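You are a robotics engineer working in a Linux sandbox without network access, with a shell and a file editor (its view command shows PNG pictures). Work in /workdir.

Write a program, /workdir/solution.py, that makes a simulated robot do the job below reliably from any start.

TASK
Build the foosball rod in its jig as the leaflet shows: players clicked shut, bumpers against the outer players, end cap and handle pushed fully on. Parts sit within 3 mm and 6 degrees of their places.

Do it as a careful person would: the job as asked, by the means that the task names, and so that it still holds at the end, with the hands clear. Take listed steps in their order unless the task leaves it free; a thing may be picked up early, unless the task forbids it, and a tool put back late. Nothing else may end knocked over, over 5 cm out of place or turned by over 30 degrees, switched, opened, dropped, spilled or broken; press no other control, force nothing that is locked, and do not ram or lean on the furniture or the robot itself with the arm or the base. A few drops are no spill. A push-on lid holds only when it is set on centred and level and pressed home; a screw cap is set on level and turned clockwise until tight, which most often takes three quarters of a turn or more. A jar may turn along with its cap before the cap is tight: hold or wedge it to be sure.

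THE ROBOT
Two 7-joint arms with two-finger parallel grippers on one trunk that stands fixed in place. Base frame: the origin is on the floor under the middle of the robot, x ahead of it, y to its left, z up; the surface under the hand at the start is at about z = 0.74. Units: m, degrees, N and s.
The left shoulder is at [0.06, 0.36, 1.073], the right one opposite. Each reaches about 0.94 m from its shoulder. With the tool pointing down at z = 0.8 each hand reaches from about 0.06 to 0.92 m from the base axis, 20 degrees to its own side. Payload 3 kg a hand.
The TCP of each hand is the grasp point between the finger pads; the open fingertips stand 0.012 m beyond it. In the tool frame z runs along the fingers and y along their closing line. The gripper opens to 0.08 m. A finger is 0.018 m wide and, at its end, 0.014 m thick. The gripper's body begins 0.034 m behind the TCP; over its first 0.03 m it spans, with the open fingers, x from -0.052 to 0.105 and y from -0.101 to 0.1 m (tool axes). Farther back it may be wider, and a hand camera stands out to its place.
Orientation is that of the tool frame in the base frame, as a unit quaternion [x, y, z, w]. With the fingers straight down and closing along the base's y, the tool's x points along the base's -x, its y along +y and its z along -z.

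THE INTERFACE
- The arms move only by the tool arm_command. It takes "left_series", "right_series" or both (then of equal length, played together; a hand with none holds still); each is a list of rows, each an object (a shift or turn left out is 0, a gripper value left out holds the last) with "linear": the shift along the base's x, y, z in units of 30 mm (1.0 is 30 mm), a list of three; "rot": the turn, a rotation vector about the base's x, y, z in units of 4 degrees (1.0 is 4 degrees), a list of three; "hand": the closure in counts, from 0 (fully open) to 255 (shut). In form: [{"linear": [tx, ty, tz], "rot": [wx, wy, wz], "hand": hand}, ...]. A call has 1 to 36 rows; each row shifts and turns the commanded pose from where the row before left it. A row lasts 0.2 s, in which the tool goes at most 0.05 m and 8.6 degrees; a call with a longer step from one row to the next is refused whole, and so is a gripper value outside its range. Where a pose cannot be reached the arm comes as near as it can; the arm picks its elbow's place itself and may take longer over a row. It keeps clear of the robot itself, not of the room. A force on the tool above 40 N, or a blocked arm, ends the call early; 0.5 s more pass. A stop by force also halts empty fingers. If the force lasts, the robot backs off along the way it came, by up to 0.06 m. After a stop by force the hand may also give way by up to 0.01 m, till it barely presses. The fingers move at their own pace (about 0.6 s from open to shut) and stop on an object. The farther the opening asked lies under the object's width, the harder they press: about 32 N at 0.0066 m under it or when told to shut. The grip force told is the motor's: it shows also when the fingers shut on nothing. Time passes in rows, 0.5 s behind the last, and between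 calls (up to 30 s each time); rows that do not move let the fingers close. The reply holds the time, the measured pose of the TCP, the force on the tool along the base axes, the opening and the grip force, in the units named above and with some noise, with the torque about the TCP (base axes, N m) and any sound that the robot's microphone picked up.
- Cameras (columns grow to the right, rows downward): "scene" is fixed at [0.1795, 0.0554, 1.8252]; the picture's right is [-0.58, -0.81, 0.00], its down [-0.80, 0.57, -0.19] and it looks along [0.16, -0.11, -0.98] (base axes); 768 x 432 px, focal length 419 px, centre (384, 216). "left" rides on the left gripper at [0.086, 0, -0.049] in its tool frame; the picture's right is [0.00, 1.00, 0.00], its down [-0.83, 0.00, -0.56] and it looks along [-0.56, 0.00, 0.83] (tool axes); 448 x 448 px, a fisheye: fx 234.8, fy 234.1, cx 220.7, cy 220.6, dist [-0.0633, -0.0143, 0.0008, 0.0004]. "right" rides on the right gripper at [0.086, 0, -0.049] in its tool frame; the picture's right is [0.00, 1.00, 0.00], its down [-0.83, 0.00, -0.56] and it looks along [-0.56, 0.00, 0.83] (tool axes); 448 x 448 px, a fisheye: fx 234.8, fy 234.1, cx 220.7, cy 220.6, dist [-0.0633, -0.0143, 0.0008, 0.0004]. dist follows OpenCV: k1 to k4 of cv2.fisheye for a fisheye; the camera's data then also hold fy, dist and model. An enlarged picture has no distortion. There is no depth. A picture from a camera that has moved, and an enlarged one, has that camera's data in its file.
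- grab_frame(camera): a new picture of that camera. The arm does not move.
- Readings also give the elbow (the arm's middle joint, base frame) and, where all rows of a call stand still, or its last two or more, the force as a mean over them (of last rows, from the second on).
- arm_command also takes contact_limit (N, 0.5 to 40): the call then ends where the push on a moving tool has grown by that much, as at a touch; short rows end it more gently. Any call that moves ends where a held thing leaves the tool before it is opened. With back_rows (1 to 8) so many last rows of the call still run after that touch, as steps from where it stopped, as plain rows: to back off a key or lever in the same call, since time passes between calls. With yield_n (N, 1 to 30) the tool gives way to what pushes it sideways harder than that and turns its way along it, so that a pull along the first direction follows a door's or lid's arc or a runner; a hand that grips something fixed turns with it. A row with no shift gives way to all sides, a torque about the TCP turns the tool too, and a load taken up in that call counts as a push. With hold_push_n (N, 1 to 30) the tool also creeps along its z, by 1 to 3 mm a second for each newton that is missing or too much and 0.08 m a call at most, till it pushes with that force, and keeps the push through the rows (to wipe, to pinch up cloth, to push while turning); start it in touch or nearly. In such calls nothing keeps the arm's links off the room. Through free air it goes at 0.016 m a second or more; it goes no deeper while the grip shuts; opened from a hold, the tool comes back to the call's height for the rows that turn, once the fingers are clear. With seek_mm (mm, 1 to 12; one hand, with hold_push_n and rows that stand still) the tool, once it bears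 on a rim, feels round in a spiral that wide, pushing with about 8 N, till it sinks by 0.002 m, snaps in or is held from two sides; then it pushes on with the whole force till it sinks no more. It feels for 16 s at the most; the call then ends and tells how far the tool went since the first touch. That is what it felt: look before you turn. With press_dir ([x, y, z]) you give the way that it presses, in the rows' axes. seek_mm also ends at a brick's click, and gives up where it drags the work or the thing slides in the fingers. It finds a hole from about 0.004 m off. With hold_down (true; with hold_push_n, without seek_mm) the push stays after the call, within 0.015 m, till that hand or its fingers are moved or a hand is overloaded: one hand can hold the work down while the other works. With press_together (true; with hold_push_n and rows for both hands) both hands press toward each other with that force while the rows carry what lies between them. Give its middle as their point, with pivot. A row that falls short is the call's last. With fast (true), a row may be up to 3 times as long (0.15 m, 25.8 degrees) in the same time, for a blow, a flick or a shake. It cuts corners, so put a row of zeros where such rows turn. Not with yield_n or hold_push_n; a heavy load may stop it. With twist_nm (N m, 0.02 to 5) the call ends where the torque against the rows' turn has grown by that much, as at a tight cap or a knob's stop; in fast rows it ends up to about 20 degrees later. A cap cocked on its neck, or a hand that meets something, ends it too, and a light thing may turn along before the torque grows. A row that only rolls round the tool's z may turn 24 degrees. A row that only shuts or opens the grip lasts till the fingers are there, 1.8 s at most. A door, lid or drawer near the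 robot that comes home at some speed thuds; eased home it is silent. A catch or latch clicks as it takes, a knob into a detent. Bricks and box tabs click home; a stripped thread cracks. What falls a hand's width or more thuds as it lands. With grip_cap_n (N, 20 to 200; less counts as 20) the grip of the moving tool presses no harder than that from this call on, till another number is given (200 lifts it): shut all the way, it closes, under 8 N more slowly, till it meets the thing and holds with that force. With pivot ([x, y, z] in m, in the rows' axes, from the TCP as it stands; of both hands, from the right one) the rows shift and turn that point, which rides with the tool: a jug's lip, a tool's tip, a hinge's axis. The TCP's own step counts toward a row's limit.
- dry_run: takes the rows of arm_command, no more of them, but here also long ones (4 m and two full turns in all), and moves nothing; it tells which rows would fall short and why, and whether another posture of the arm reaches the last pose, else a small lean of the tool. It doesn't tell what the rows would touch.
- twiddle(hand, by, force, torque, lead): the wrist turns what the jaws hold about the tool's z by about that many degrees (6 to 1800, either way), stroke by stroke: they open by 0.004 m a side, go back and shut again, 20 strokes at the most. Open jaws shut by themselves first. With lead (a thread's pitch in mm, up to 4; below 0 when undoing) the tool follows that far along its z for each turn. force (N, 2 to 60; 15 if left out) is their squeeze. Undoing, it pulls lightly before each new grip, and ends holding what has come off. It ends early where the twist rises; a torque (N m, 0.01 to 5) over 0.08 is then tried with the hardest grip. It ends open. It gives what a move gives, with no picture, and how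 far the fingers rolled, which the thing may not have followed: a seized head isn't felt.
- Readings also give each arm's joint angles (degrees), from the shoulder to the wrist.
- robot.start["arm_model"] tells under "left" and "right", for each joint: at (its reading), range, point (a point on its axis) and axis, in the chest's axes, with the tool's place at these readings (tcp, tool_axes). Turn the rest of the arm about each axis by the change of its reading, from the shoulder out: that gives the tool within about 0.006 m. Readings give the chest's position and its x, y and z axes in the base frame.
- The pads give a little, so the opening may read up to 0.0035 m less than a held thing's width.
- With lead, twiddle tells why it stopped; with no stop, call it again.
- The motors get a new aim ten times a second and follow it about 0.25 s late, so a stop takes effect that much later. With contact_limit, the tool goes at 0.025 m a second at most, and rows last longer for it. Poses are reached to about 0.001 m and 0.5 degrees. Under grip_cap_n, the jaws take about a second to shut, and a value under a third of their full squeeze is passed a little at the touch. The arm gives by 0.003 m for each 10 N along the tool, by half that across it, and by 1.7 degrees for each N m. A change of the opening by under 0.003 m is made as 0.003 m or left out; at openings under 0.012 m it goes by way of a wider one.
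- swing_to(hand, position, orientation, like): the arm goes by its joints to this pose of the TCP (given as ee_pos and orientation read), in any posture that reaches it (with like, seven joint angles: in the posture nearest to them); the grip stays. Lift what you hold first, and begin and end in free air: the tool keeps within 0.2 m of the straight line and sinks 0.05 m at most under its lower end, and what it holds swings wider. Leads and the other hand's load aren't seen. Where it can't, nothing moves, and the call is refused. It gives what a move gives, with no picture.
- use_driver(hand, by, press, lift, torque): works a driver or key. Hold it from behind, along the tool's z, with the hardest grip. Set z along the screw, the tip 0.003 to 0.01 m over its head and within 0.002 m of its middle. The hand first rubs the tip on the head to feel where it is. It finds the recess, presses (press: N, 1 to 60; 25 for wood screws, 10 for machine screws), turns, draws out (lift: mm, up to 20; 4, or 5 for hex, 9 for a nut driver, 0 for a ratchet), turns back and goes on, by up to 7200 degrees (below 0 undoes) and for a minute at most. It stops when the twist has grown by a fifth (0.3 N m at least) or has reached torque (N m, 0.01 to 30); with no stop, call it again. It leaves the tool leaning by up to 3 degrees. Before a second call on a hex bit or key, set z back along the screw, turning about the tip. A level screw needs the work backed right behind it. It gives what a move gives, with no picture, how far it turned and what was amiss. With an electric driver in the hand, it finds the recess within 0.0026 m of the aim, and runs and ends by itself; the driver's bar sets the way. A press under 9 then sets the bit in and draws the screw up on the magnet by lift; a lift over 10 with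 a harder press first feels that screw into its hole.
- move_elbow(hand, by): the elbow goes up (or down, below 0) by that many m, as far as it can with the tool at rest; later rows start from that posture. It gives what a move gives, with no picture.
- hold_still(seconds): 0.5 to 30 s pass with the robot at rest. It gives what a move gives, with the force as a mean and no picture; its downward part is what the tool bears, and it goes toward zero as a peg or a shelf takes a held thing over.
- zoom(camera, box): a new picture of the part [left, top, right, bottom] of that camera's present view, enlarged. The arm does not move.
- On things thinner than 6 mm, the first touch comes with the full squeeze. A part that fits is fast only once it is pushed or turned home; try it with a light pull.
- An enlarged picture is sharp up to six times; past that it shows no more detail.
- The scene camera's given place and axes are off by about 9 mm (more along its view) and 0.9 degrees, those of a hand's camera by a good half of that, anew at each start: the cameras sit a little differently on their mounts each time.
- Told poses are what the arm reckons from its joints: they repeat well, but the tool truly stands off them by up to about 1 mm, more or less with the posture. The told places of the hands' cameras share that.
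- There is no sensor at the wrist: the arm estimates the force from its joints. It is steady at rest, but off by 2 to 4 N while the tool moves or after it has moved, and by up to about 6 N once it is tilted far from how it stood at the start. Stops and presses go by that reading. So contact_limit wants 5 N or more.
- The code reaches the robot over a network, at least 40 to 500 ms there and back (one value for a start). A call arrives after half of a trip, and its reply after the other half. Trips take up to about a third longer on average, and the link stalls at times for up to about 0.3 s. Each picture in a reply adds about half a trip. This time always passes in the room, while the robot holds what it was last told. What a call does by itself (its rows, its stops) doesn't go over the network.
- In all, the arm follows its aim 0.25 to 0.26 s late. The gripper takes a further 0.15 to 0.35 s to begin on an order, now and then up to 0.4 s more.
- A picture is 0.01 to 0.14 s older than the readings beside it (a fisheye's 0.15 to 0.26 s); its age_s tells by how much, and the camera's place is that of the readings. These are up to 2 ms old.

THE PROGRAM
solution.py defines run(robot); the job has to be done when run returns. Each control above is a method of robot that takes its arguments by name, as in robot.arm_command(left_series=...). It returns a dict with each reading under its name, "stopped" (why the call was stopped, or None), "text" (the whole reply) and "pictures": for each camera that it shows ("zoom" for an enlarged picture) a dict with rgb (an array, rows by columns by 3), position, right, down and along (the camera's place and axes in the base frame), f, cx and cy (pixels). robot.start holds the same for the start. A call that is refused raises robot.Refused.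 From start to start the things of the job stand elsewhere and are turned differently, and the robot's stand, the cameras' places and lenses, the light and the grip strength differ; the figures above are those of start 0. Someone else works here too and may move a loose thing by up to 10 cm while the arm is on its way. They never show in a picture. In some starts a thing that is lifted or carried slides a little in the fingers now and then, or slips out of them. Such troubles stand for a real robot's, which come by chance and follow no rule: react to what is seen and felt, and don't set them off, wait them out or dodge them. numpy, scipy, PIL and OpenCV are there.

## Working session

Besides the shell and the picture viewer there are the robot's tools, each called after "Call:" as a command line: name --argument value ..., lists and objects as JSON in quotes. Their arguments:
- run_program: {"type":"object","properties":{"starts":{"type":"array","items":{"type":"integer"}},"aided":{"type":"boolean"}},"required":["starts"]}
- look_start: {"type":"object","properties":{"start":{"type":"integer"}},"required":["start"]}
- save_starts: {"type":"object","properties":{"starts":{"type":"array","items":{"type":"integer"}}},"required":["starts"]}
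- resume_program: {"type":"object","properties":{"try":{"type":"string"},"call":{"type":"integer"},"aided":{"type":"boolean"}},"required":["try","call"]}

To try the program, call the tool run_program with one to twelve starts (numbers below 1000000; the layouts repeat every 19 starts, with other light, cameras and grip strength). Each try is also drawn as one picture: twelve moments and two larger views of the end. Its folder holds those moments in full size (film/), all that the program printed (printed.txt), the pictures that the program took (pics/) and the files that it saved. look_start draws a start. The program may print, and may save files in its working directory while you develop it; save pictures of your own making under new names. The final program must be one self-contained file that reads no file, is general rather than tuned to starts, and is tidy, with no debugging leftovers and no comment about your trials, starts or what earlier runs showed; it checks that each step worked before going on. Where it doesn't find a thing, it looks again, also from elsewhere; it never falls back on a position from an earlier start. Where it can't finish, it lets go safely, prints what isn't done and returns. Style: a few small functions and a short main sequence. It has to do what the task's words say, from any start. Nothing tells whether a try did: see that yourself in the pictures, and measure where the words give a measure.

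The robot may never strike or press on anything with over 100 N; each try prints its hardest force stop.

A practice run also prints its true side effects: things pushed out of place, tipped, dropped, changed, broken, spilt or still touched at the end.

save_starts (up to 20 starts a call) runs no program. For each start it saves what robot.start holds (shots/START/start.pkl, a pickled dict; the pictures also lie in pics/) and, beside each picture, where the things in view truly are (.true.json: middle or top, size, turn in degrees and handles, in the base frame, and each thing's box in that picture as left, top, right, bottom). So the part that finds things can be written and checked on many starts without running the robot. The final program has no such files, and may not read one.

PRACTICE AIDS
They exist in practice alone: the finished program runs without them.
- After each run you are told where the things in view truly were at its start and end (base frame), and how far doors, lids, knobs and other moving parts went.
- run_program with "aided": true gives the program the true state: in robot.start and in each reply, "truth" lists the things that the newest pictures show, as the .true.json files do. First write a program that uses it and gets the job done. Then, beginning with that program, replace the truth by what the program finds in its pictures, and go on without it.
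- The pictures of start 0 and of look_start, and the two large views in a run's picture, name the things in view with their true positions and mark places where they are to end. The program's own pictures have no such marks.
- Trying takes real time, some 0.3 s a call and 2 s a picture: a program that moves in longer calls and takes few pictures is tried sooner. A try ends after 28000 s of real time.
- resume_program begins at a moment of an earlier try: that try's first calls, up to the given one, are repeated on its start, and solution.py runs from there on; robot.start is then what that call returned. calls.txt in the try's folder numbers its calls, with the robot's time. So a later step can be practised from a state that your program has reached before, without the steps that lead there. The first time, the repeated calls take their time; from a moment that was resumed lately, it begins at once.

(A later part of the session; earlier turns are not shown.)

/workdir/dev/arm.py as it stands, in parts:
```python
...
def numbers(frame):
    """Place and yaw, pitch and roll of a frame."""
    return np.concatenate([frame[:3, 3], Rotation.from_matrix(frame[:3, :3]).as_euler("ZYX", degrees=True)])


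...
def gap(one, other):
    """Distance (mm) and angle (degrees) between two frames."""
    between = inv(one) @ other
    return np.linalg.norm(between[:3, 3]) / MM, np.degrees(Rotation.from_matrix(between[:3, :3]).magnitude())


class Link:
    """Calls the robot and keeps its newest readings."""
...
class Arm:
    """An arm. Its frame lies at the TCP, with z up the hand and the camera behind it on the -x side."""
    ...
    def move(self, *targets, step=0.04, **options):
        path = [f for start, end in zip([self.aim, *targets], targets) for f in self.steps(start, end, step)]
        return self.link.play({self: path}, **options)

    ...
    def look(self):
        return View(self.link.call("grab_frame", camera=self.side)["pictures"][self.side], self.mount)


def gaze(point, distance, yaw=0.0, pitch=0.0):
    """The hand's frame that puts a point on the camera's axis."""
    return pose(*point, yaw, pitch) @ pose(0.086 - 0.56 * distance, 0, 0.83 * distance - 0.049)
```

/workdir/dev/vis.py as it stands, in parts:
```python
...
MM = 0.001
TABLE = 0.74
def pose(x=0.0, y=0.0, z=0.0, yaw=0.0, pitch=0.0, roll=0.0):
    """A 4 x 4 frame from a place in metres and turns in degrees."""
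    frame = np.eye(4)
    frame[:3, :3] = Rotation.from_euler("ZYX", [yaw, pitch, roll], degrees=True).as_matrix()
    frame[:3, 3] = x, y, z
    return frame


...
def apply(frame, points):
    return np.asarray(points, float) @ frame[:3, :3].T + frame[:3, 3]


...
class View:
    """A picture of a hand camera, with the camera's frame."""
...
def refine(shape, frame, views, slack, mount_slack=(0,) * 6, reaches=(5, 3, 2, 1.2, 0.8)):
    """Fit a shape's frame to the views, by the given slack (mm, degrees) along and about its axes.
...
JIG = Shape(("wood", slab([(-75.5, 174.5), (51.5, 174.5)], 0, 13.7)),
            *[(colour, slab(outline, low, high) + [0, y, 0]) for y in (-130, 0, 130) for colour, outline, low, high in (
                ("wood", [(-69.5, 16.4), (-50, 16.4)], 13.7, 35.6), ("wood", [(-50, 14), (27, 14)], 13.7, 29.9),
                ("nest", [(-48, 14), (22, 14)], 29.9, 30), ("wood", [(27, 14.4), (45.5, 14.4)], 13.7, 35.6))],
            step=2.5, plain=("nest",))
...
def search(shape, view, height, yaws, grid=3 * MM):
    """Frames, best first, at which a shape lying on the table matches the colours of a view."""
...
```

View /workdir/pics/m.png

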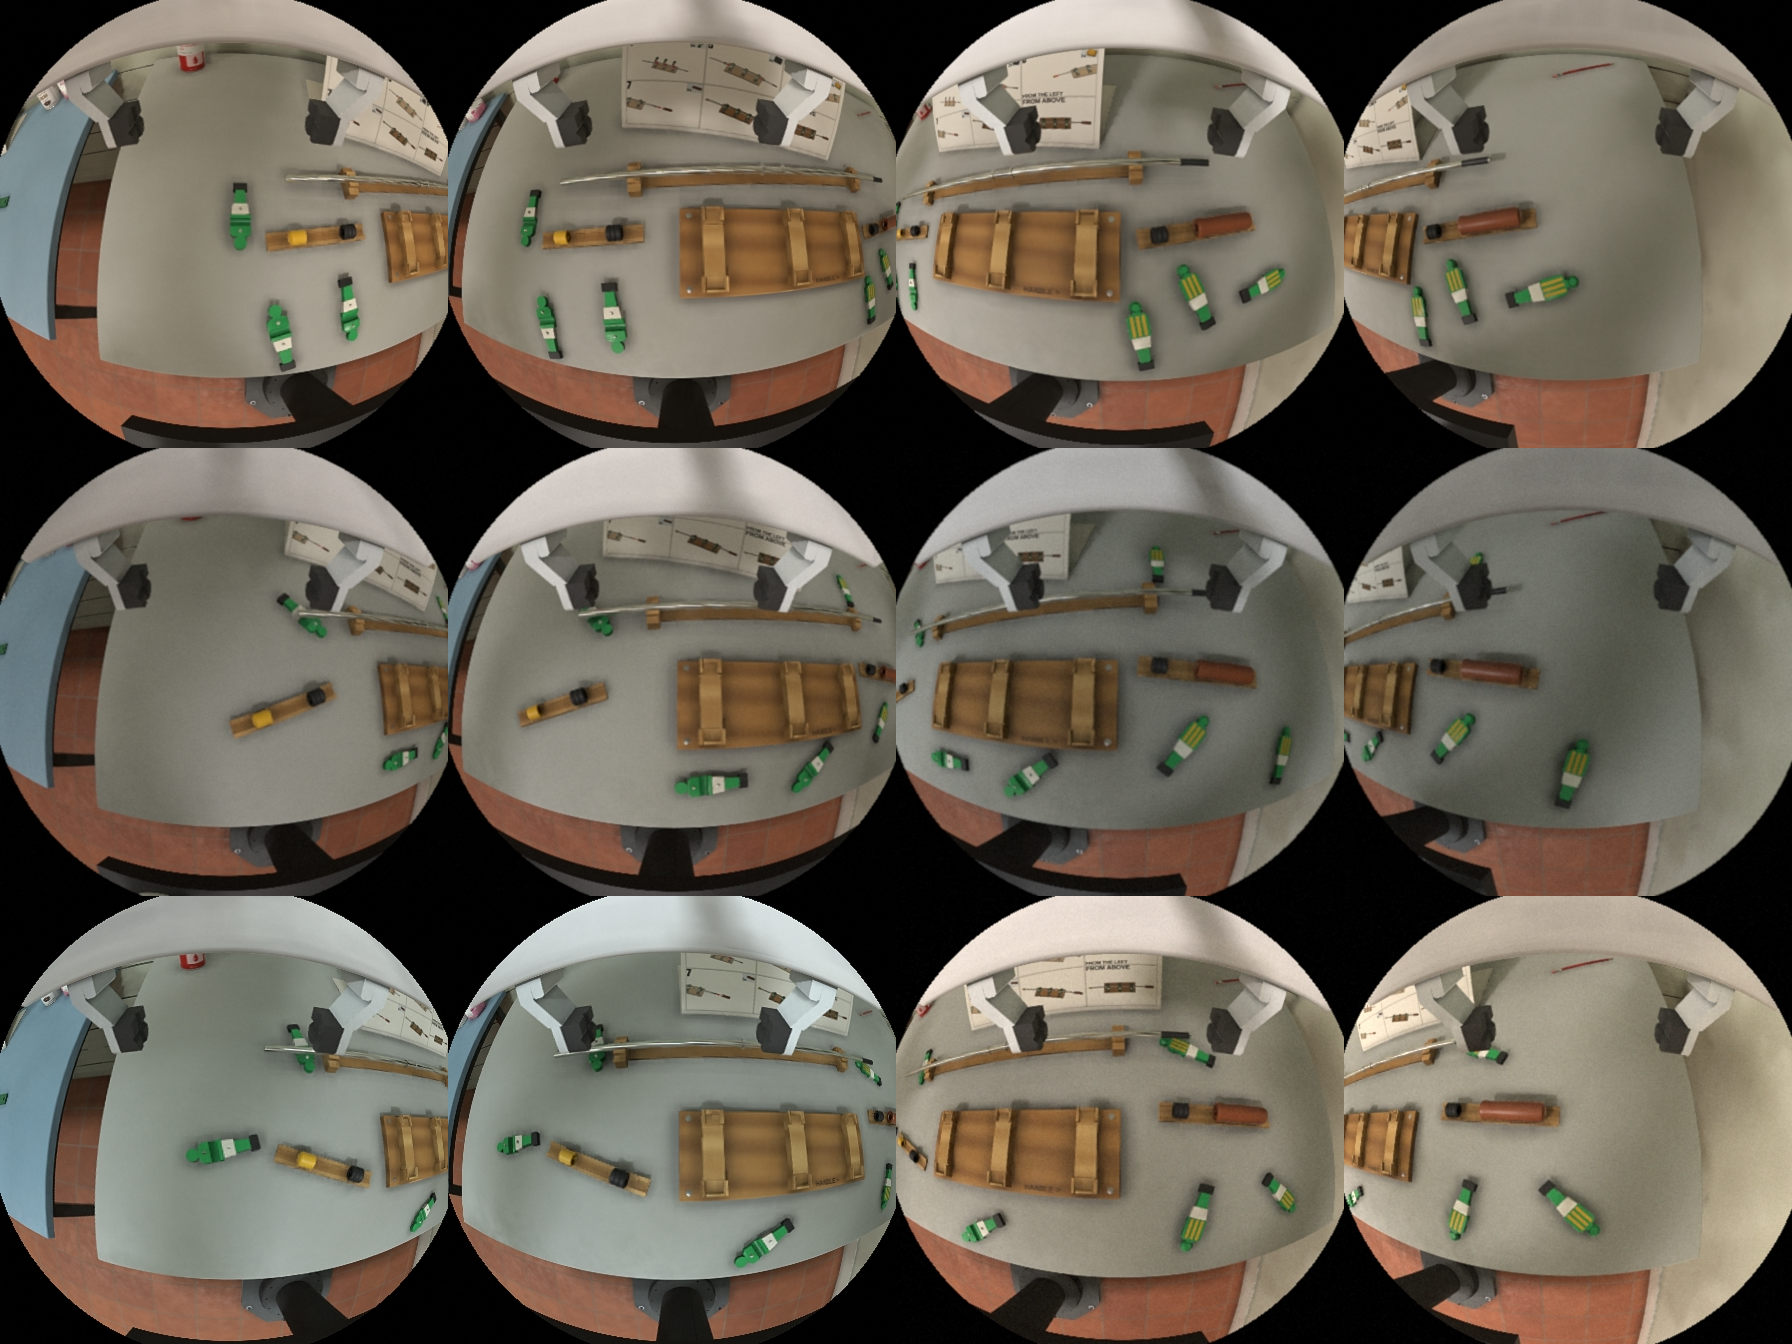

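```bash
cd /workdir && cat > dev/exp13.py <<'EOF'


def find_jig(views):
    found = [(score, frame, view) for view in views for frame, score in search(JIG, view, TABLE + 0.018, range(-21, 22, 3), 5 * MM)[:1]]
    _, frame, view = max(found, key=lambda f: f[0])
    return refine(JIG, frame, [view], (20, 20, 0, 0, 0, 3), reaches=(10, 6, 4, 2, 1.5))[:2]


def park(arm, jig):
    return pose(0.42, np.clip(jig[1, 3] + 0.5 * arm.sign, -0.6, 0.6), 0.98)

CAL = ((0.13, 0.2, -150, 15), (0.1, 0.24, -85, 0), (0.0, 0.2, -50, 20), (-0.02, 0.19, 0, -5), (0.07, 0.27, 0, 20), (0.14, 0.19, 35, 5))

def calibrate(arm, jig):
    views = []
    for y, distance, yaw, pitch in CAL:
        target = gaze(apply(jig, [-0.01, y * arm.sign, 0.025]), distance, yaw * arm.sign, pitch)
        s = arm.move(target)
        if s or gap(arm.frame, target)[0] > 3: print("short", arm.side, y, distance, s, gap(arm.frame, target))
        views.append(arm.look())
    for reaches in ((12, 9, 6, 4, 3), (3, 2, 1.2, 0.8)):
        jig, share, mount = refine(JIG, jig, views, (20, 20, 0, 0, 0, 3), (5, 5, 5, 0.6, 0.6, 0.6), reaches)
        arm.mount = arm.mount @ mount
        for view in views:
            view.frame = view.frame @ mount
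    print(arm.side, numbers(jig).round(4)[[0, 1, 3]], round(share, 2))
    return jig, views


def run(robot):
    import pickle
    link = Link(robot)
    left, right = Arm(link, "left"), Arm(link, "right")
    jig, share = find_jig([View(robot.start["pictures"][s], np.eye(4)) for s in ("left", "right")])
    out = {"truth": []}
    right.move(park(right, jig))
    for arm in (left, right):
        j, views = calibrate(arm, jig)
        for x, y, distance, pitch in ((0.2, 0.25, 0.38, -3), (0.02, 0.16, 0.34, 17), (0.03, 0.45, 0.34, 17)):
            target = gaze(apply(jig, [x, y * arm.sign, 0]), distance, 0, pitch)
            s = arm.move(target)
            if s or gap(arm.frame, target)[0] > 3: print("short", arm.side, x, y, s, gap(arm.frame, target))
            views.append(arm.look()); out["truth"].append(link.reading.get("truth"))
        out[arm.side] = (j, arm.mount, [v.lens for v in views])
        arm.move(park(arm, jig))
    pickle.dump(out, open("survey.pkl", "wb"))
EOF
cat dev/vis.py dev/arm.py dev/exp13.py > solution.py; python3 - <<'EOF'
import numpy as np, solution as S
for jig in ((0.61,-0.2),(0.61,0.03),(0.41,-0.2),(0.41,0.03)):
  for s in (1,-1):
    out=[]
    for y,d,yaw,p in S.CAL:
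        T=S.gaze((jig[0]-0.01,jig[1]+y*s,0.765),d,yaw*s,p); out.append(np.linalg.norm(S.apply(T,[0,0,0.207])-[0.06,0.36*s,1.073]))
    for x,y,d,p in ((0.2, 0.25, 0.38, -3), (0.02, 0.16, 0.34, 17), (0.03, 0.45, 0.34, 17)):
        T=S.gaze((jig[0]+x,jig[1]+y*s,0.74),d,0,p); out.append(np.linalg.norm(S.apply(T,[0,0,0.207])-[0.06,0.36*s,1.073]))
    print(jig,s,np.round(out,2))
EOF
```

```text
(0.61, -0.2) 1 [0.67 0.68 0.86 0.76 0.79 0.69 0.69 0.73 0.63]
(0.61, -0.2) -1 [0.49 0.54 0.64 0.52 0.62 0.55 0.62 0.61 0.68]
(0.61, 0.03) 1 [0.54 0.57 0.72 0.6  0.67 0.58 0.62 0.63 0.63]
(0.61, 0.03) -1 [0.57 0.59 0.75 0.64 0.69 0.6  0.63 0.65 0.62]
(0.41, -0.2) 1 [0.54 0.53 0.74 0.65 0.64 0.54 0.52 0.58 0.44]
(0.41, -0.2) -1 [0.3  0.34 0.46 0.34 0.43 0.35 0.43 0.42 0.52]
(0.41, 0.03) 1 [0.37 0.38 0.56 0.46 0.49 0.39 0.43 0.45 0.44]
(0.41, 0.03) -1 [0.41 0.42 0.6  0.5  0.52 0.42 0.44 0.48 0.43]
```

Call:
run_program --starts '[19,20,21,22,23,24,25,26,27,28]' --aided true

```text
start 19: the program ran to its end; ended at 60 s after 39 calls; force stops 0; side effects: none; picture: runs/022_start19/film.png
truly, at the start (base frame, m): player back middle [0.372, 0.227, 0.748], turned -76.0 degrees; player back middle [0.554, 0.283, 0.748], turned 89.0 degrees; player back middle [0.402, 0.117, 0.748], turned 98.0 degrees; steel rod middle [0.625, -0.127, 0.768], turned 3.0 degrees; rubber bumper middle [0.523, 0.117, 0.757], turned 95.0 degrees; rubber bumper middle [0.526, -0.379, 0.757], turned 9.0 degrees; end cap middle [0.516, 0.203, 0.756], turned -85.0 degrees; striped player front middle [0.438, -0.432, 0.745], turned -66.0 degrees; striped player front middle [0.384, -0.354, 0.745], turned -79.0 degrees; striped player front middle [0.447, -0.56, 0.745], turned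 -161.0 degrees; rod handle middle [0.543, -0.48, 0.76], turned 100.0 degrees; short parts rest middle [0.52, 0.162, 0.744], turned -85.0 degrees; long parts rest middle [0.538, -0.448, 0.744], turned -81.0 degrees; rod rest middle [0.625, -0.127, 0.754], turned -87.0 degrees; leaflet middle [0.803, -0.09, 0.873], turned -97.0 degrees
truly, at the end (base frame, m): player back middle [0.372, 0.227, 0.748], turned -76.0 degrees; player back middle [0.554, 0.283, 0.748], turned 89.0 degrees; player back middle [0.402, 0.117, 0.748], turned 98.0 degrees; steel rod middle [0.625, -0.127, 0.768], turned 3.0 degrees; rubber bumper middle [0.523, 0.117, 0.757], turned 95.0 degrees; rubber bumper middle [0.526, -0.379, 0.757], turned 9.0 degrees; end cap middle [0.516, 0.203, 0.756], turned -85.0 degrees; striped player front middle [0.438, -0.432, 0.745], turned -66.0 degrees; striped player front middle [0.384, -0.354, 0.745], turned -79.0 degrees; striped player front middle [0.447, -0.56, 0.745], turned -161.0 degrees; rod handle middle [0.543, -0.48, 0.76], turned 100.0 degrees; long parts rest middle [0.538, -0.448, 0.744], turned -81.0 degrees; short parts rest middle [0.52, 0.162, 0.744], turned -85.0 degrees
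left [ 0.5095 -0.1498 -0.219 ] 0.82
right [ 0.5102 -0.1496 -0.1024] 0.86

start 20: the program ran to its end; ended at 58 s after 39 calls; force stops 0; side effects: none; picture: runs/022_start20/film.png
truly, at the start (base frame, m): player back middle [0.378, 0.046, 0.748], turned 143.0 degrees; player back middle [0.386, 0.305, 0.748], turned 97.0 degrees; player back middle [0.41, 0.471, 0.748], turned 155.0 degrees; steel rod middle [0.629, 0.095, 0.768], turned -4.0 degrees; rubber bumper middle [0.538, 0.308, 0.757], turned 113.0 degrees; rubber bumper middle [0.539, -0.303, 0.757], turned -3.0 degrees; end cap middle [0.504, 0.388, 0.756], turned -67.0 degrees; striped player front middle [0.39, -0.416, 0.745], turned 56.0 degrees; striped player front middle [0.4, -0.274, 0.745], turned -20.0 degrees; striped player front middle [0.353, -0.123, 0.745], turned -150.0 degrees; rod handle middle [0.533, -0.405, 0.76], turned 88.0 degrees; short parts rest middle [0.521, 0.349, 0.744], turned -67.0 degrees; rod rest middle [0.63, 0.095, 0.754], turned -94.0 degrees
truly, at the end (base frame, m): player back middle [0.378, 0.046, 0.748], turned 143.0 degrees; player back middle [0.386, 0.305, 0.748], turned 97.0 degrees; player back middle [0.41, 0.471, 0.748], turned 155.0 degrees; steel rod middle [0.629, 0.095, 0.768], turned -4.0 degrees; rubber bumper middle [0.538, 0.308, 0.757], turned 113.0 degrees; rubber bumper middle [0.539, -0.303, 0.757], turned -3.0 degrees; end cap middle [0.504, 0.388, 0.756], turned -67.0 degrees; striped player front middle [0.39, -0.416, 0.745], turned 56.0 degrees; striped player front middle [0.4, -0.274, 0.745], turned -20.0 degrees; striped player front middle [0.353, -0.123, 0.745], turned -150.0 degrees; rod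 handle middle [0.533, -0.405, 0.76], turned 88.0 degrees; long parts rest middle [0.535, -0.373, 0.744], turned -93.0 degrees; short parts rest middle [0.521, 0.349, 0.744], turned -67.0 degrees
left [ 0.5097  0.0006 -0.0369] 0.76
right [ 0.5101 -0.0008  0.0021] 0.79

start 21: the program ran to its end; ended at 49 s after 39 calls; force stops 0; side effects: none; picture: runs/022_start21/film.png
truly, at the start (base frame, m): player back middle [0.334, -0.019, 0.748], turned 43.0 degrees; player back middle [0.352, 0.099, 0.748], turned -82.0 degrees; player back middle [0.366, 0.19, 0.748], turned 30.0 degrees; steel rod middle [0.624, -0.261, 0.768], turned 3.0 degrees; rubber bumper middle [0.518, 0.07, 0.757], turned 95.0 degrees; rubber bumper middle [0.467, -0.443, 0.757], turned 10.0 degrees; end cap middle [0.511, 0.157, 0.756], turned -85.0 degrees; striped player front middle [0.339, -0.433, 0.745], turned 121.0 degrees; striped player front middle [0.364, -0.519, 0.745], turned -92.0 degrees; striped player front middle [0.458, -0.688, 0.745], turned -5.0 degrees; rod handle middle [0.486, -0.543, 0.76], turned 101.0 degrees; short parts rest middle [0.515, 0.115, 0.744], turned -85.0 degrees; long parts rest middle [0.48, -0.511, 0.744], turned -80.0 degrees; rod rest middle [0.624, -0.26, 0.754], turned -87.0 degrees
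truly, at the end (base frame, m): player back middle [0.334, -0.019, 0.748], turned 43.0 degrees; player back middle [0.352, 0.099, 0.748], turned -82.0 degrees; player back middle [0.366, 0.19, 0.748], turned 30.0 degrees; steel rod middle [0.624, -0.261, 0.768], turned 3.0 degrees; rubber bumper middle [0.518, 0.07, 0.757], turned 95.0 degrees; rubber bumper middle [0.467, -0.443, 0.757], turned 10.0 degrees; end cap middle [0.511, 0.157, 0.756], turned -85.0 degrees; striped player front middle [0.339, -0.433, 0.745], turned 121.0 degrees; striped player front middle [0.364, -0.519, 0.745], turned -92.0 degrees; striped player front middle [0.458, -0.688, 0.745], turned -5.0 degrees; rod handle middle [0.486, -0.543, 0.76], turned 101.0 degrees; long parts rest middle [0.48, -0.511, 0.744], turned -80.0 degrees; short parts rest middle [0.515, 0.115, 0.744], turned -85.0 degrees
left [ 0.4592 -0.1996 -0.0309] 0.81
right [ 0.4597 -0.2007  0.0829] 0.76

start 22: the program ran to its end; ended at 51 s after 39 calls; force stops 0; side effects: none; picture: runs/022_start22/film.png
truly, at the start (base frame, m): player back middle [0.331, -0.052, 0.748], turned -60.0 degrees; player back middle [0.32, 0.244, 0.748], turned -57.0 degrees; player back middle [0.428, 0.462, 0.748], turned -173.0 degrees; steel rod middle [0.596, -0.125, 0.768], turned 8.0 degrees; rubber bumper middle [0.497, 0.182, 0.757], turned 94.0 degrees; rubber bumper middle [0.498, -0.32, 0.757], turned 2.0 degrees; end cap middle [0.492, 0.269, 0.756], turned -86.0 degrees; striped player front middle [0.309, -0.197, 0.745], turned 11.0 degrees; striped player front middle [0.358, -0.554, 0.745], turned 135.0 degrees; striped player front middle [0.345, -0.326, 0.745], turned -134.0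 degrees; rod handle middle [0.503, -0.422, 0.76], turned 93.0 degrees; short parts rest middle [0.495, 0.227, 0.744], turned -86.0 degrees; rod rest middle [0.597, -0.125, 0.754], turned -82.0 degrees; long parts rest middle [0.502, -0.39, 0.744], turned -88.0 degrees; leaflet middle [0.801, -0.07, 0.873], turned -87.0 degrees; lid middle [0.92, 0.49, 0.893], turned -80.0 degrees
truly, at the end (base frame, m): player back middle [0.331, -0.052, 0.748], turned -60.0 degrees; player back middle [0.32, 0.244, 0.748], turned -57.0 degrees; player back middle [0.428, 0.462, 0.748], turned -173.0 degrees; steel rod middle [0.596, -0.125, 0.768], turned 8.0 degrees; rubber bumper middle [0.497, 0.182, 0.757], turned 94.0 degrees; rubber bumper middle [0.498, -0.32, 0.757], turned 2.0 degrees; end cap middle [0.492, 0.269, 0.756], turned -86.0 degrees; striped player front middle [0.309, -0.197, 0.745], turned 11.0 degrees; striped player front middle [0.358, -0.554, 0.745], turned 135.0 degrees; striped player front middle [0.345, -0.326, 0.745], turned -134.0 degrees; rod handle middle [0.503, -0.422, 0.76], turned 93.0 degrees; long parts rest middle [0.502, -0.39, 0.744], turned -88.0 degrees; short parts rest middle [0.495, 0.227, 0.744], turned -86.0 degrees
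left [ 0.4586 -0.0792 -0.2104] 0.44
right [ 0.4595 -0.0776  0.0858] 0.45

start 23: the program ran to its end; ended at 50 s after 39 calls; force stops 0; side effects: none; picture: runs/022_start23/film.png
truly, at the start (base frame, m): player back middle [0.37, -0.124, 0.748], turned 33.0 degrees; player back middle [0.429, 0.223, 0.748], turned -74.0 degrees; player back middle [0.359, 0.062, 0.748], turned 152.0 degrees; steel rod middle [0.622, 0.019, 0.768], turned 2.0 degrees; rubber bumper middle [0.534, 0.211, 0.757], turned 83.0 degrees; rubber bumper middle [0.554, -0.298, 0.757], turned 3.0 degrees; end cap middle [0.544, 0.298, 0.756], turned -97.0 degrees; striped player front middle [0.408, -0.325, 0.745], turned 128.0 degrees; striped player front middle [0.395, -0.551, 0.745], turned 48.0 degrees; striped player front middle [0.496, -0.394, 0.745], turned -175.0 degrees; rod handle middle [0.56, -0.4, 0.76], turned 95.0 degrees; rod rest middle [0.623, 0.019, 0.754], turned -88.0 degrees; short parts rest middle [0.539, 0.256, 0.744], turned -97.0 degrees; long parts rest middle [0.559, -0.368, 0.744], turned -87.0 degrees; leaflet middle [0.827, -0.129, 0.873], turned -76.0 degrees
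truly, at the end (base frame, m): player back middle [0.37, -0.124, 0.748], turned 33.0 degrees; player back middle [0.429, 0.223, 0.748], turned -74.0 degrees; player back middle [0.359, 0.062, 0.748], turned 152.0 degrees; steel rod middle [0.622, 0.019, 0.768], turned 2.0 degrees; rubber bumper middle [0.534, 0.211, 0.757], turned 83.0 degrees; rubber bumper middle [0.554, -0.298, 0.757], turned 3.0 degrees; end cap middle [0.544, 0.298, 0.756], turned -97.0 degrees; striped player front middle [0.408, -0.325, 0.745], turned 128.0 degrees; striped player front middle [0.395, -0.551, 0.745], turned 48.0 degrees; striped player front middle [0.496, -0.394, 0.745], turned -175.0 degrees; rod handle middle [0.56, -0.4, 0.76], turned 95.0 degrees; short parts rest middle [0.539, 0.256, 0.744], turned -97.0 degrees; long parts rest middle [0.559, -0.368, 0.744], turned -87.0 degrees
left [ 0.509  -0.0504 -0.4041] 0.82
right [ 0.5088 -0.0495  0.4249] 0.81

start 24: the program ran to its end; ended at 59 s after 39 calls; force stops 0; side effects: none; picture: runs/022_start24/film.png
truly, at the start (base frame, m): player back middle [0.487, 0.002, 0.748], turned -19.0 degrees; player back middle [0.473, 0.224, 0.748], turned 2.0 degrees; player back middle [0.531, 0.384, 0.748], turned 14.0 degrees; steel rod middle [0.717, -0.071, 0.768], turned 0.0 degrees; rubber bumper middle [0.646, 0.153, 0.757], turned 90.0 degrees; rubber bumper middle [0.608, -0.334, 0.757], turned -17.0 degrees; end cap middle [0.645, 0.239, 0.756], turned -90.0 degrees; striped player front middle [0.463, -0.16, 0.745], turned -139.0 degrees; striped player front middle [0.475, -0.56, 0.745], turned 150.0 degrees; striped player front middle [0.492, -0.409, 0.745], turned -178.0 degrees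; rod handle middle [0.58, -0.433, 0.76], turned 75.0 degrees; short parts rest middle [0.645, 0.198, 0.744], turned -90.0 degrees; long parts rest middle [0.589, -0.401, 0.744], turned -107.0 degrees; rod rest middle [0.718, -0.071, 0.754], turned -90.0 degrees; leaflet middle [0.915, -0.133, 0.873], turned -97.0 degrees
truly, at the end (base frame, m): player back middle [0.487, 0.002, 0.748], turned -19.0 degrees; player back middle [0.473, 0.224, 0.748], turned 2.0 degrees; player back middle [0.531, 0.384, 0.748], turned 14.0 degrees; steel rod middle [0.717, -0.071, 0.768], turned 0.0 degrees; rubber bumper middle [0.646, 0.153, 0.757], turned 90.0 degrees; rubber bumper middle [0.608, -0.334, 0.757], turned -17.0 degrees; end cap middle [0.645, 0.239, 0.756], turned -90.0 degrees; striped player front middle [0.463, -0.16, 0.745], turned -139.0 degrees; striped player front middle [0.475, -0.56, 0.745], turned 150.0 degrees; striped player front middle [0.492, -0.409, 0.745], turned -178.0 degrees; rod handle middle [0.58, -0.433, 0.76], turned 75.0 degrees; long parts rest middle [0.589, -0.401, 0.744], turned -107.0 degrees; short parts rest middle [0.645, 0.198, 0.744], turned -90.0 degrees
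left [ 0.6095 -0.1011 -0.1763] 0.84
right [ 0.6094 -0.0999  0.3056] 0.81

start 25: the program ran to its end; ended at 49 s after 39 calls; force stops 0; side effects: none; picture: runs/022_start25/film.png
truly, at the start (base frame, m): player back middle [0.264, -0.189, 0.748], turned 135.0 degrees; player back middle [0.369, 0.103, 0.748], turned -36.0 degrees; player back middle [0.366, 0.269, 0.748], turned 7.0 degrees; steel rod middle [0.527, -0.118, 0.768], turned 0.0 degrees; rubber bumper middle [0.462, 0.082, 0.757], turned 94.0 degrees; rubber bumper middle [0.424, -0.441, 0.757], turned 12.0 degrees; end cap middle [0.457, 0.169, 0.756], turned -86.0 degrees; striped player front middle [0.304, -0.623, 0.745], turned 97.0 degrees; striped player front middle [0.622, -0.411, 0.745], turned -164.0 degrees; striped player front middle [0.299, -0.352, 0.745], turned -103.0 degrees; rod handle middle [0.446, -0.541, 0.76], turned 103.0 degrees; leaflet middle [0.691, -0.049, 0.873], turned -87.0 degrees; rod rest middle [0.528, -0.118, 0.754], turned -90.0 degrees; lid middle [0.87, 0.39, 0.893], turned -80.0 degrees; long parts rest middle [0.44, -0.51, 0.744], turned -78.0 degrees; short parts rest middle [0.46, 0.127, 0.744], turned -86.0 degrees
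truly, at the end (base frame, m): player back middle [0.264, -0.189, 0.748], turned 135.0 degrees; player back middle [0.369, 0.103, 0.748], turned -36.0 degrees; player back middle [0.366, 0.269, 0.748], turned 7.0 degrees; steel rod middle [0.527, -0.118, 0.768], turned 0.0 degrees; rubber bumper middle [0.462, 0.082, 0.757], turned 94.0 degrees; rubber bumper middle [0.424, -0.441, 0.757], turned 12.0 degrees; end cap middle [0.457, 0.169, 0.756], turned -86.0 degrees; striped player front middle [0.304, -0.623, 0.745], turned 97.0 degrees; striped player front middle [0.622, -0.411, 0.745], turned -164.0 degrees; striped player front middle [0.299, -0.352, 0.745], turned -103.0 degrees; rod handle middle [0.446, -0.541, 0.76], turned 103.0 degrees; long parts rest middle [0.44, -0.51, 0.744], turned -78.0 degrees; short parts rest middle [0.46, 0.127, 0.744], turned -86.0 degrees
left [ 0.4104 -0.1504 -0.1015] 0.84
right [ 0.4095 -0.1495  0.2234] 0.81

start 26: the program ran to its end; ended at 47 s after 39 calls; force stops 0; side effects: none; picture: runs/022_start26/film.png
truly, at the start (base frame, m): player back middle [0.448, 0.293, 0.748], turned 35.0 degrees; player back middle [0.341, 0.303, 0.748], turned 146.0 degrees; player back middle [0.501, 0.482, 0.748], turned -8.0 degrees; steel rod middle [0.649, 0.053, 0.768], turned -3.0 degrees; rubber bumper middle [0.572, 0.292, 0.757], turned 88.0 degrees; rubber bumper middle [0.58, -0.226, 0.757], turned -7.0 degrees; end cap middle [0.574, 0.379, 0.756], turned -92.0 degrees; striped player front middle [0.4, -0.203, 0.745], turned 21.0 degrees; striped player front middle [0.425, -0.477, 0.745], turned -91.0 degrees; striped player front middle [0.462, -0.334, 0.745], turned -9.0 degrees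; rod handle middle [0.57, -0.328, 0.76], turned 85.0 degrees; long parts rest middle [0.574, -0.295, 0.744], turned -97.0 degrees; short parts rest middle [0.573, 0.337, 0.744], turned -92.0 degrees; leaflet middle [0.806, -0.101, 0.873], turned -88.0 degrees; rod rest middle [0.65, 0.053, 0.754], turned -93.0 degrees
truly, at the end (base frame, m): player back middle [0.448, 0.293, 0.748], turned 35.0 degrees; player back middle [0.341, 0.303, 0.748], turned 146.0 degrees; player back middle [0.501, 0.482, 0.748], turned -8.0 degrees; steel rod middle [0.649, 0.053, 0.768], turned -3.0 degrees; rubber bumper middle [0.572, 0.292, 0.757], turned 88.0 degrees; rubber bumper middle [0.58, -0.226, 0.757], turned -7.0 degrees; end cap middle [0.574, 0.379, 0.756], turned -92.0 degrees; striped player front middle [0.4, -0.203, 0.745], turned 21.0 degrees; striped player front middle [0.425, -0.477, 0.745], turned -91.0 degrees; striped player front middle [0.462, -0.334, 0.745], turned -9.0 degrees; rod handle middle [0.57, -0.328, 0.76], turned 85.0 degrees; short parts rest middle [0.573, 0.337, 0.744], turned -92.0 degrees; long parts rest middle [0.574, -0.295, 0.744], turned -97.0 degrees
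left [ 0.5105  0.0007 -0.2311] 0.81
right [ 5.098e-01  4.000e-04 -4.010e-02] 0.8

start 27: the program ran to its end; ended at 45 s after 39 calls; force stops 0; side effects: none; picture: runs/022_start27/film.png
truly, at the start (base frame, m): player back middle [0.266, -0.019, 0.748], turned -121.0 degrees; player back middle [0.391, 0.464, 0.748], turned 87.0 degrees; player back middle [0.272, 0.17, 0.748], turned 173.0 degrees; steel rod middle [0.521, 0.02, 0.768], turned -1.0 degrees; rubber bumper middle [0.347, 0.25, 0.757], turned 77.0 degrees; rubber bumper middle [0.453, -0.228, 0.757], turned 2.0 degrees; end cap middle [0.367, 0.334, 0.756], turned -103.0 degrees; striped player front middle [0.347, -0.239, 0.745], turned 110.0 degrees; striped player front middle [0.554, -0.301, 0.745], turned 177.0 degrees; striped player front middle [0.332, -0.363, 0.745], turned -115.0 degrees; rod handle middle [0.457, -0.331, 0.76], turned 93.0 degrees; long parts rest middle [0.456, -0.298, 0.744], turned -88.0 degrees; rod rest middle [0.522, 0.02, 0.754], turned -91.0 degrees; leaflet middle [0.698, 0.032, 0.873], turned -94.0 degrees; short parts rest middle [0.357, 0.294, 0.744], turned -103.0 degrees; lid middle [0.87, 0.54, 0.893], turned -80.0 degrees
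truly, at the end (base frame, m): player back middle [0.266, -0.019, 0.748], turned -121.0 degrees; player back middle [0.391, 0.464, 0.748], turned 87.0 degrees; player back middle [0.272, 0.17, 0.748], turned 173.0 degrees; steel rod middle [0.521, 0.02, 0.768], turned -1.0 degrees; rubber bumper middle [0.347, 0.25, 0.757], turned 77.0 degrees; rubber bumper middle [0.453, -0.228, 0.757], turned 2.0 degrees; end cap middle [0.367, 0.334, 0.756], turned -103.0 degrees; striped player front middle [0.347, -0.239, 0.745], turned 110.0 degrees; striped player front middle [0.554, -0.301, 0.745], turned 177.0 degrees; striped player front middle [0.332, -0.363, 0.745], turned -115.0 degrees; rod handle middle [0.457, -0.331, 0.76], turned 93.0 degrees; short parts rest middle [0.357, 0.294, 0.744], turned -103.0 degrees; long parts rest middle [0.456, -0.298, 0.744], turned -88.0 degrees
left [ 0.409  -0.     -0.1974] 0.8
right [ 0.4084 -0.0011  0.1384] 0.73

start 28: the program ran to its end; ended at 53 s after 39 calls; force stops 0; side effects: none; picture: runs/022_start28/film.png
truly, at the start (base frame, m): player back middle [0.363, 0.112, 0.748], turned -150.0 degrees; player back middle [0.432, 0.319, 0.748], turned 62.0 degrees; player back middle [0.29, 0.11, 0.748], turned 2.0 degrees; steel rod middle [0.568, -0.051, 0.768], turned -1.0 degrees; rubber bumper middle [0.451, 0.107, 0.757], turned 83.0 degrees; rubber bumper middle [0.584, -0.452, 0.757], turned -27.0 degrees; end cap middle [0.463, 0.193, 0.756], turned -97.0 degrees; striped player front middle [0.348, -0.386, 0.745], turned 147.0 degrees; striped player front middle [0.324, -0.189, 0.745], turned 23.0 degrees; striped player front middle [0.448, -0.588, 0.745], turned 1.0 degrees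; rod handle middle [0.538, -0.544, 0.76], turned 64.0 degrees; short parts rest middle [0.457, 0.152, 0.744], turned -97.0 degrees; rod rest middle [0.569, -0.051, 0.754], turned -91.0 degrees; leaflet middle [0.793, -0.252, 0.873], turned -103.0 degrees; long parts rest middle [0.553, -0.515, 0.744], turned -117.0 degrees; lid middle [0.92, 0.39, 0.893], turned -80.0 degrees
truly, at the end (base frame, m): player back middle [0.363, 0.112, 0.748], turned -150.0 degrees; player back middle [0.432, 0.319, 0.748], turned 62.0 degrees; player back middle [0.29, 0.11, 0.748], turned 2.0 degrees; steel rod middle [0.568, -0.051, 0.768], turned -1.0 degrees; rubber bumper middle [0.451, 0.107, 0.757], turned 83.0 degrees; rubber bumper middle [0.584, -0.452, 0.757], turned -27.0 degrees; end cap middle [0.463, 0.193, 0.756], turned -97.0 degrees; striped player front middle [0.348, -0.386, 0.745], turned 147.0 degrees; striped player front middle [0.324, -0.189, 0.745], turned 23.0 degrees; striped player front middle [0.448, -0.588, 0.745], turned 1.0 degrees; rod handle middle [0.538, -0.544, 0.76], turned 64.0 degrees; long parts rest middle [0.553, -0.515, 0.744], turned -117.0 degrees; short parts rest middle [0.457, 0.152, 0.744], turned -97.0 degrees
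left [ 0.4589 -0.1506 -0.2282] 0.8
right [ 0.459  -0.1501  0.138 ] 0.82
```

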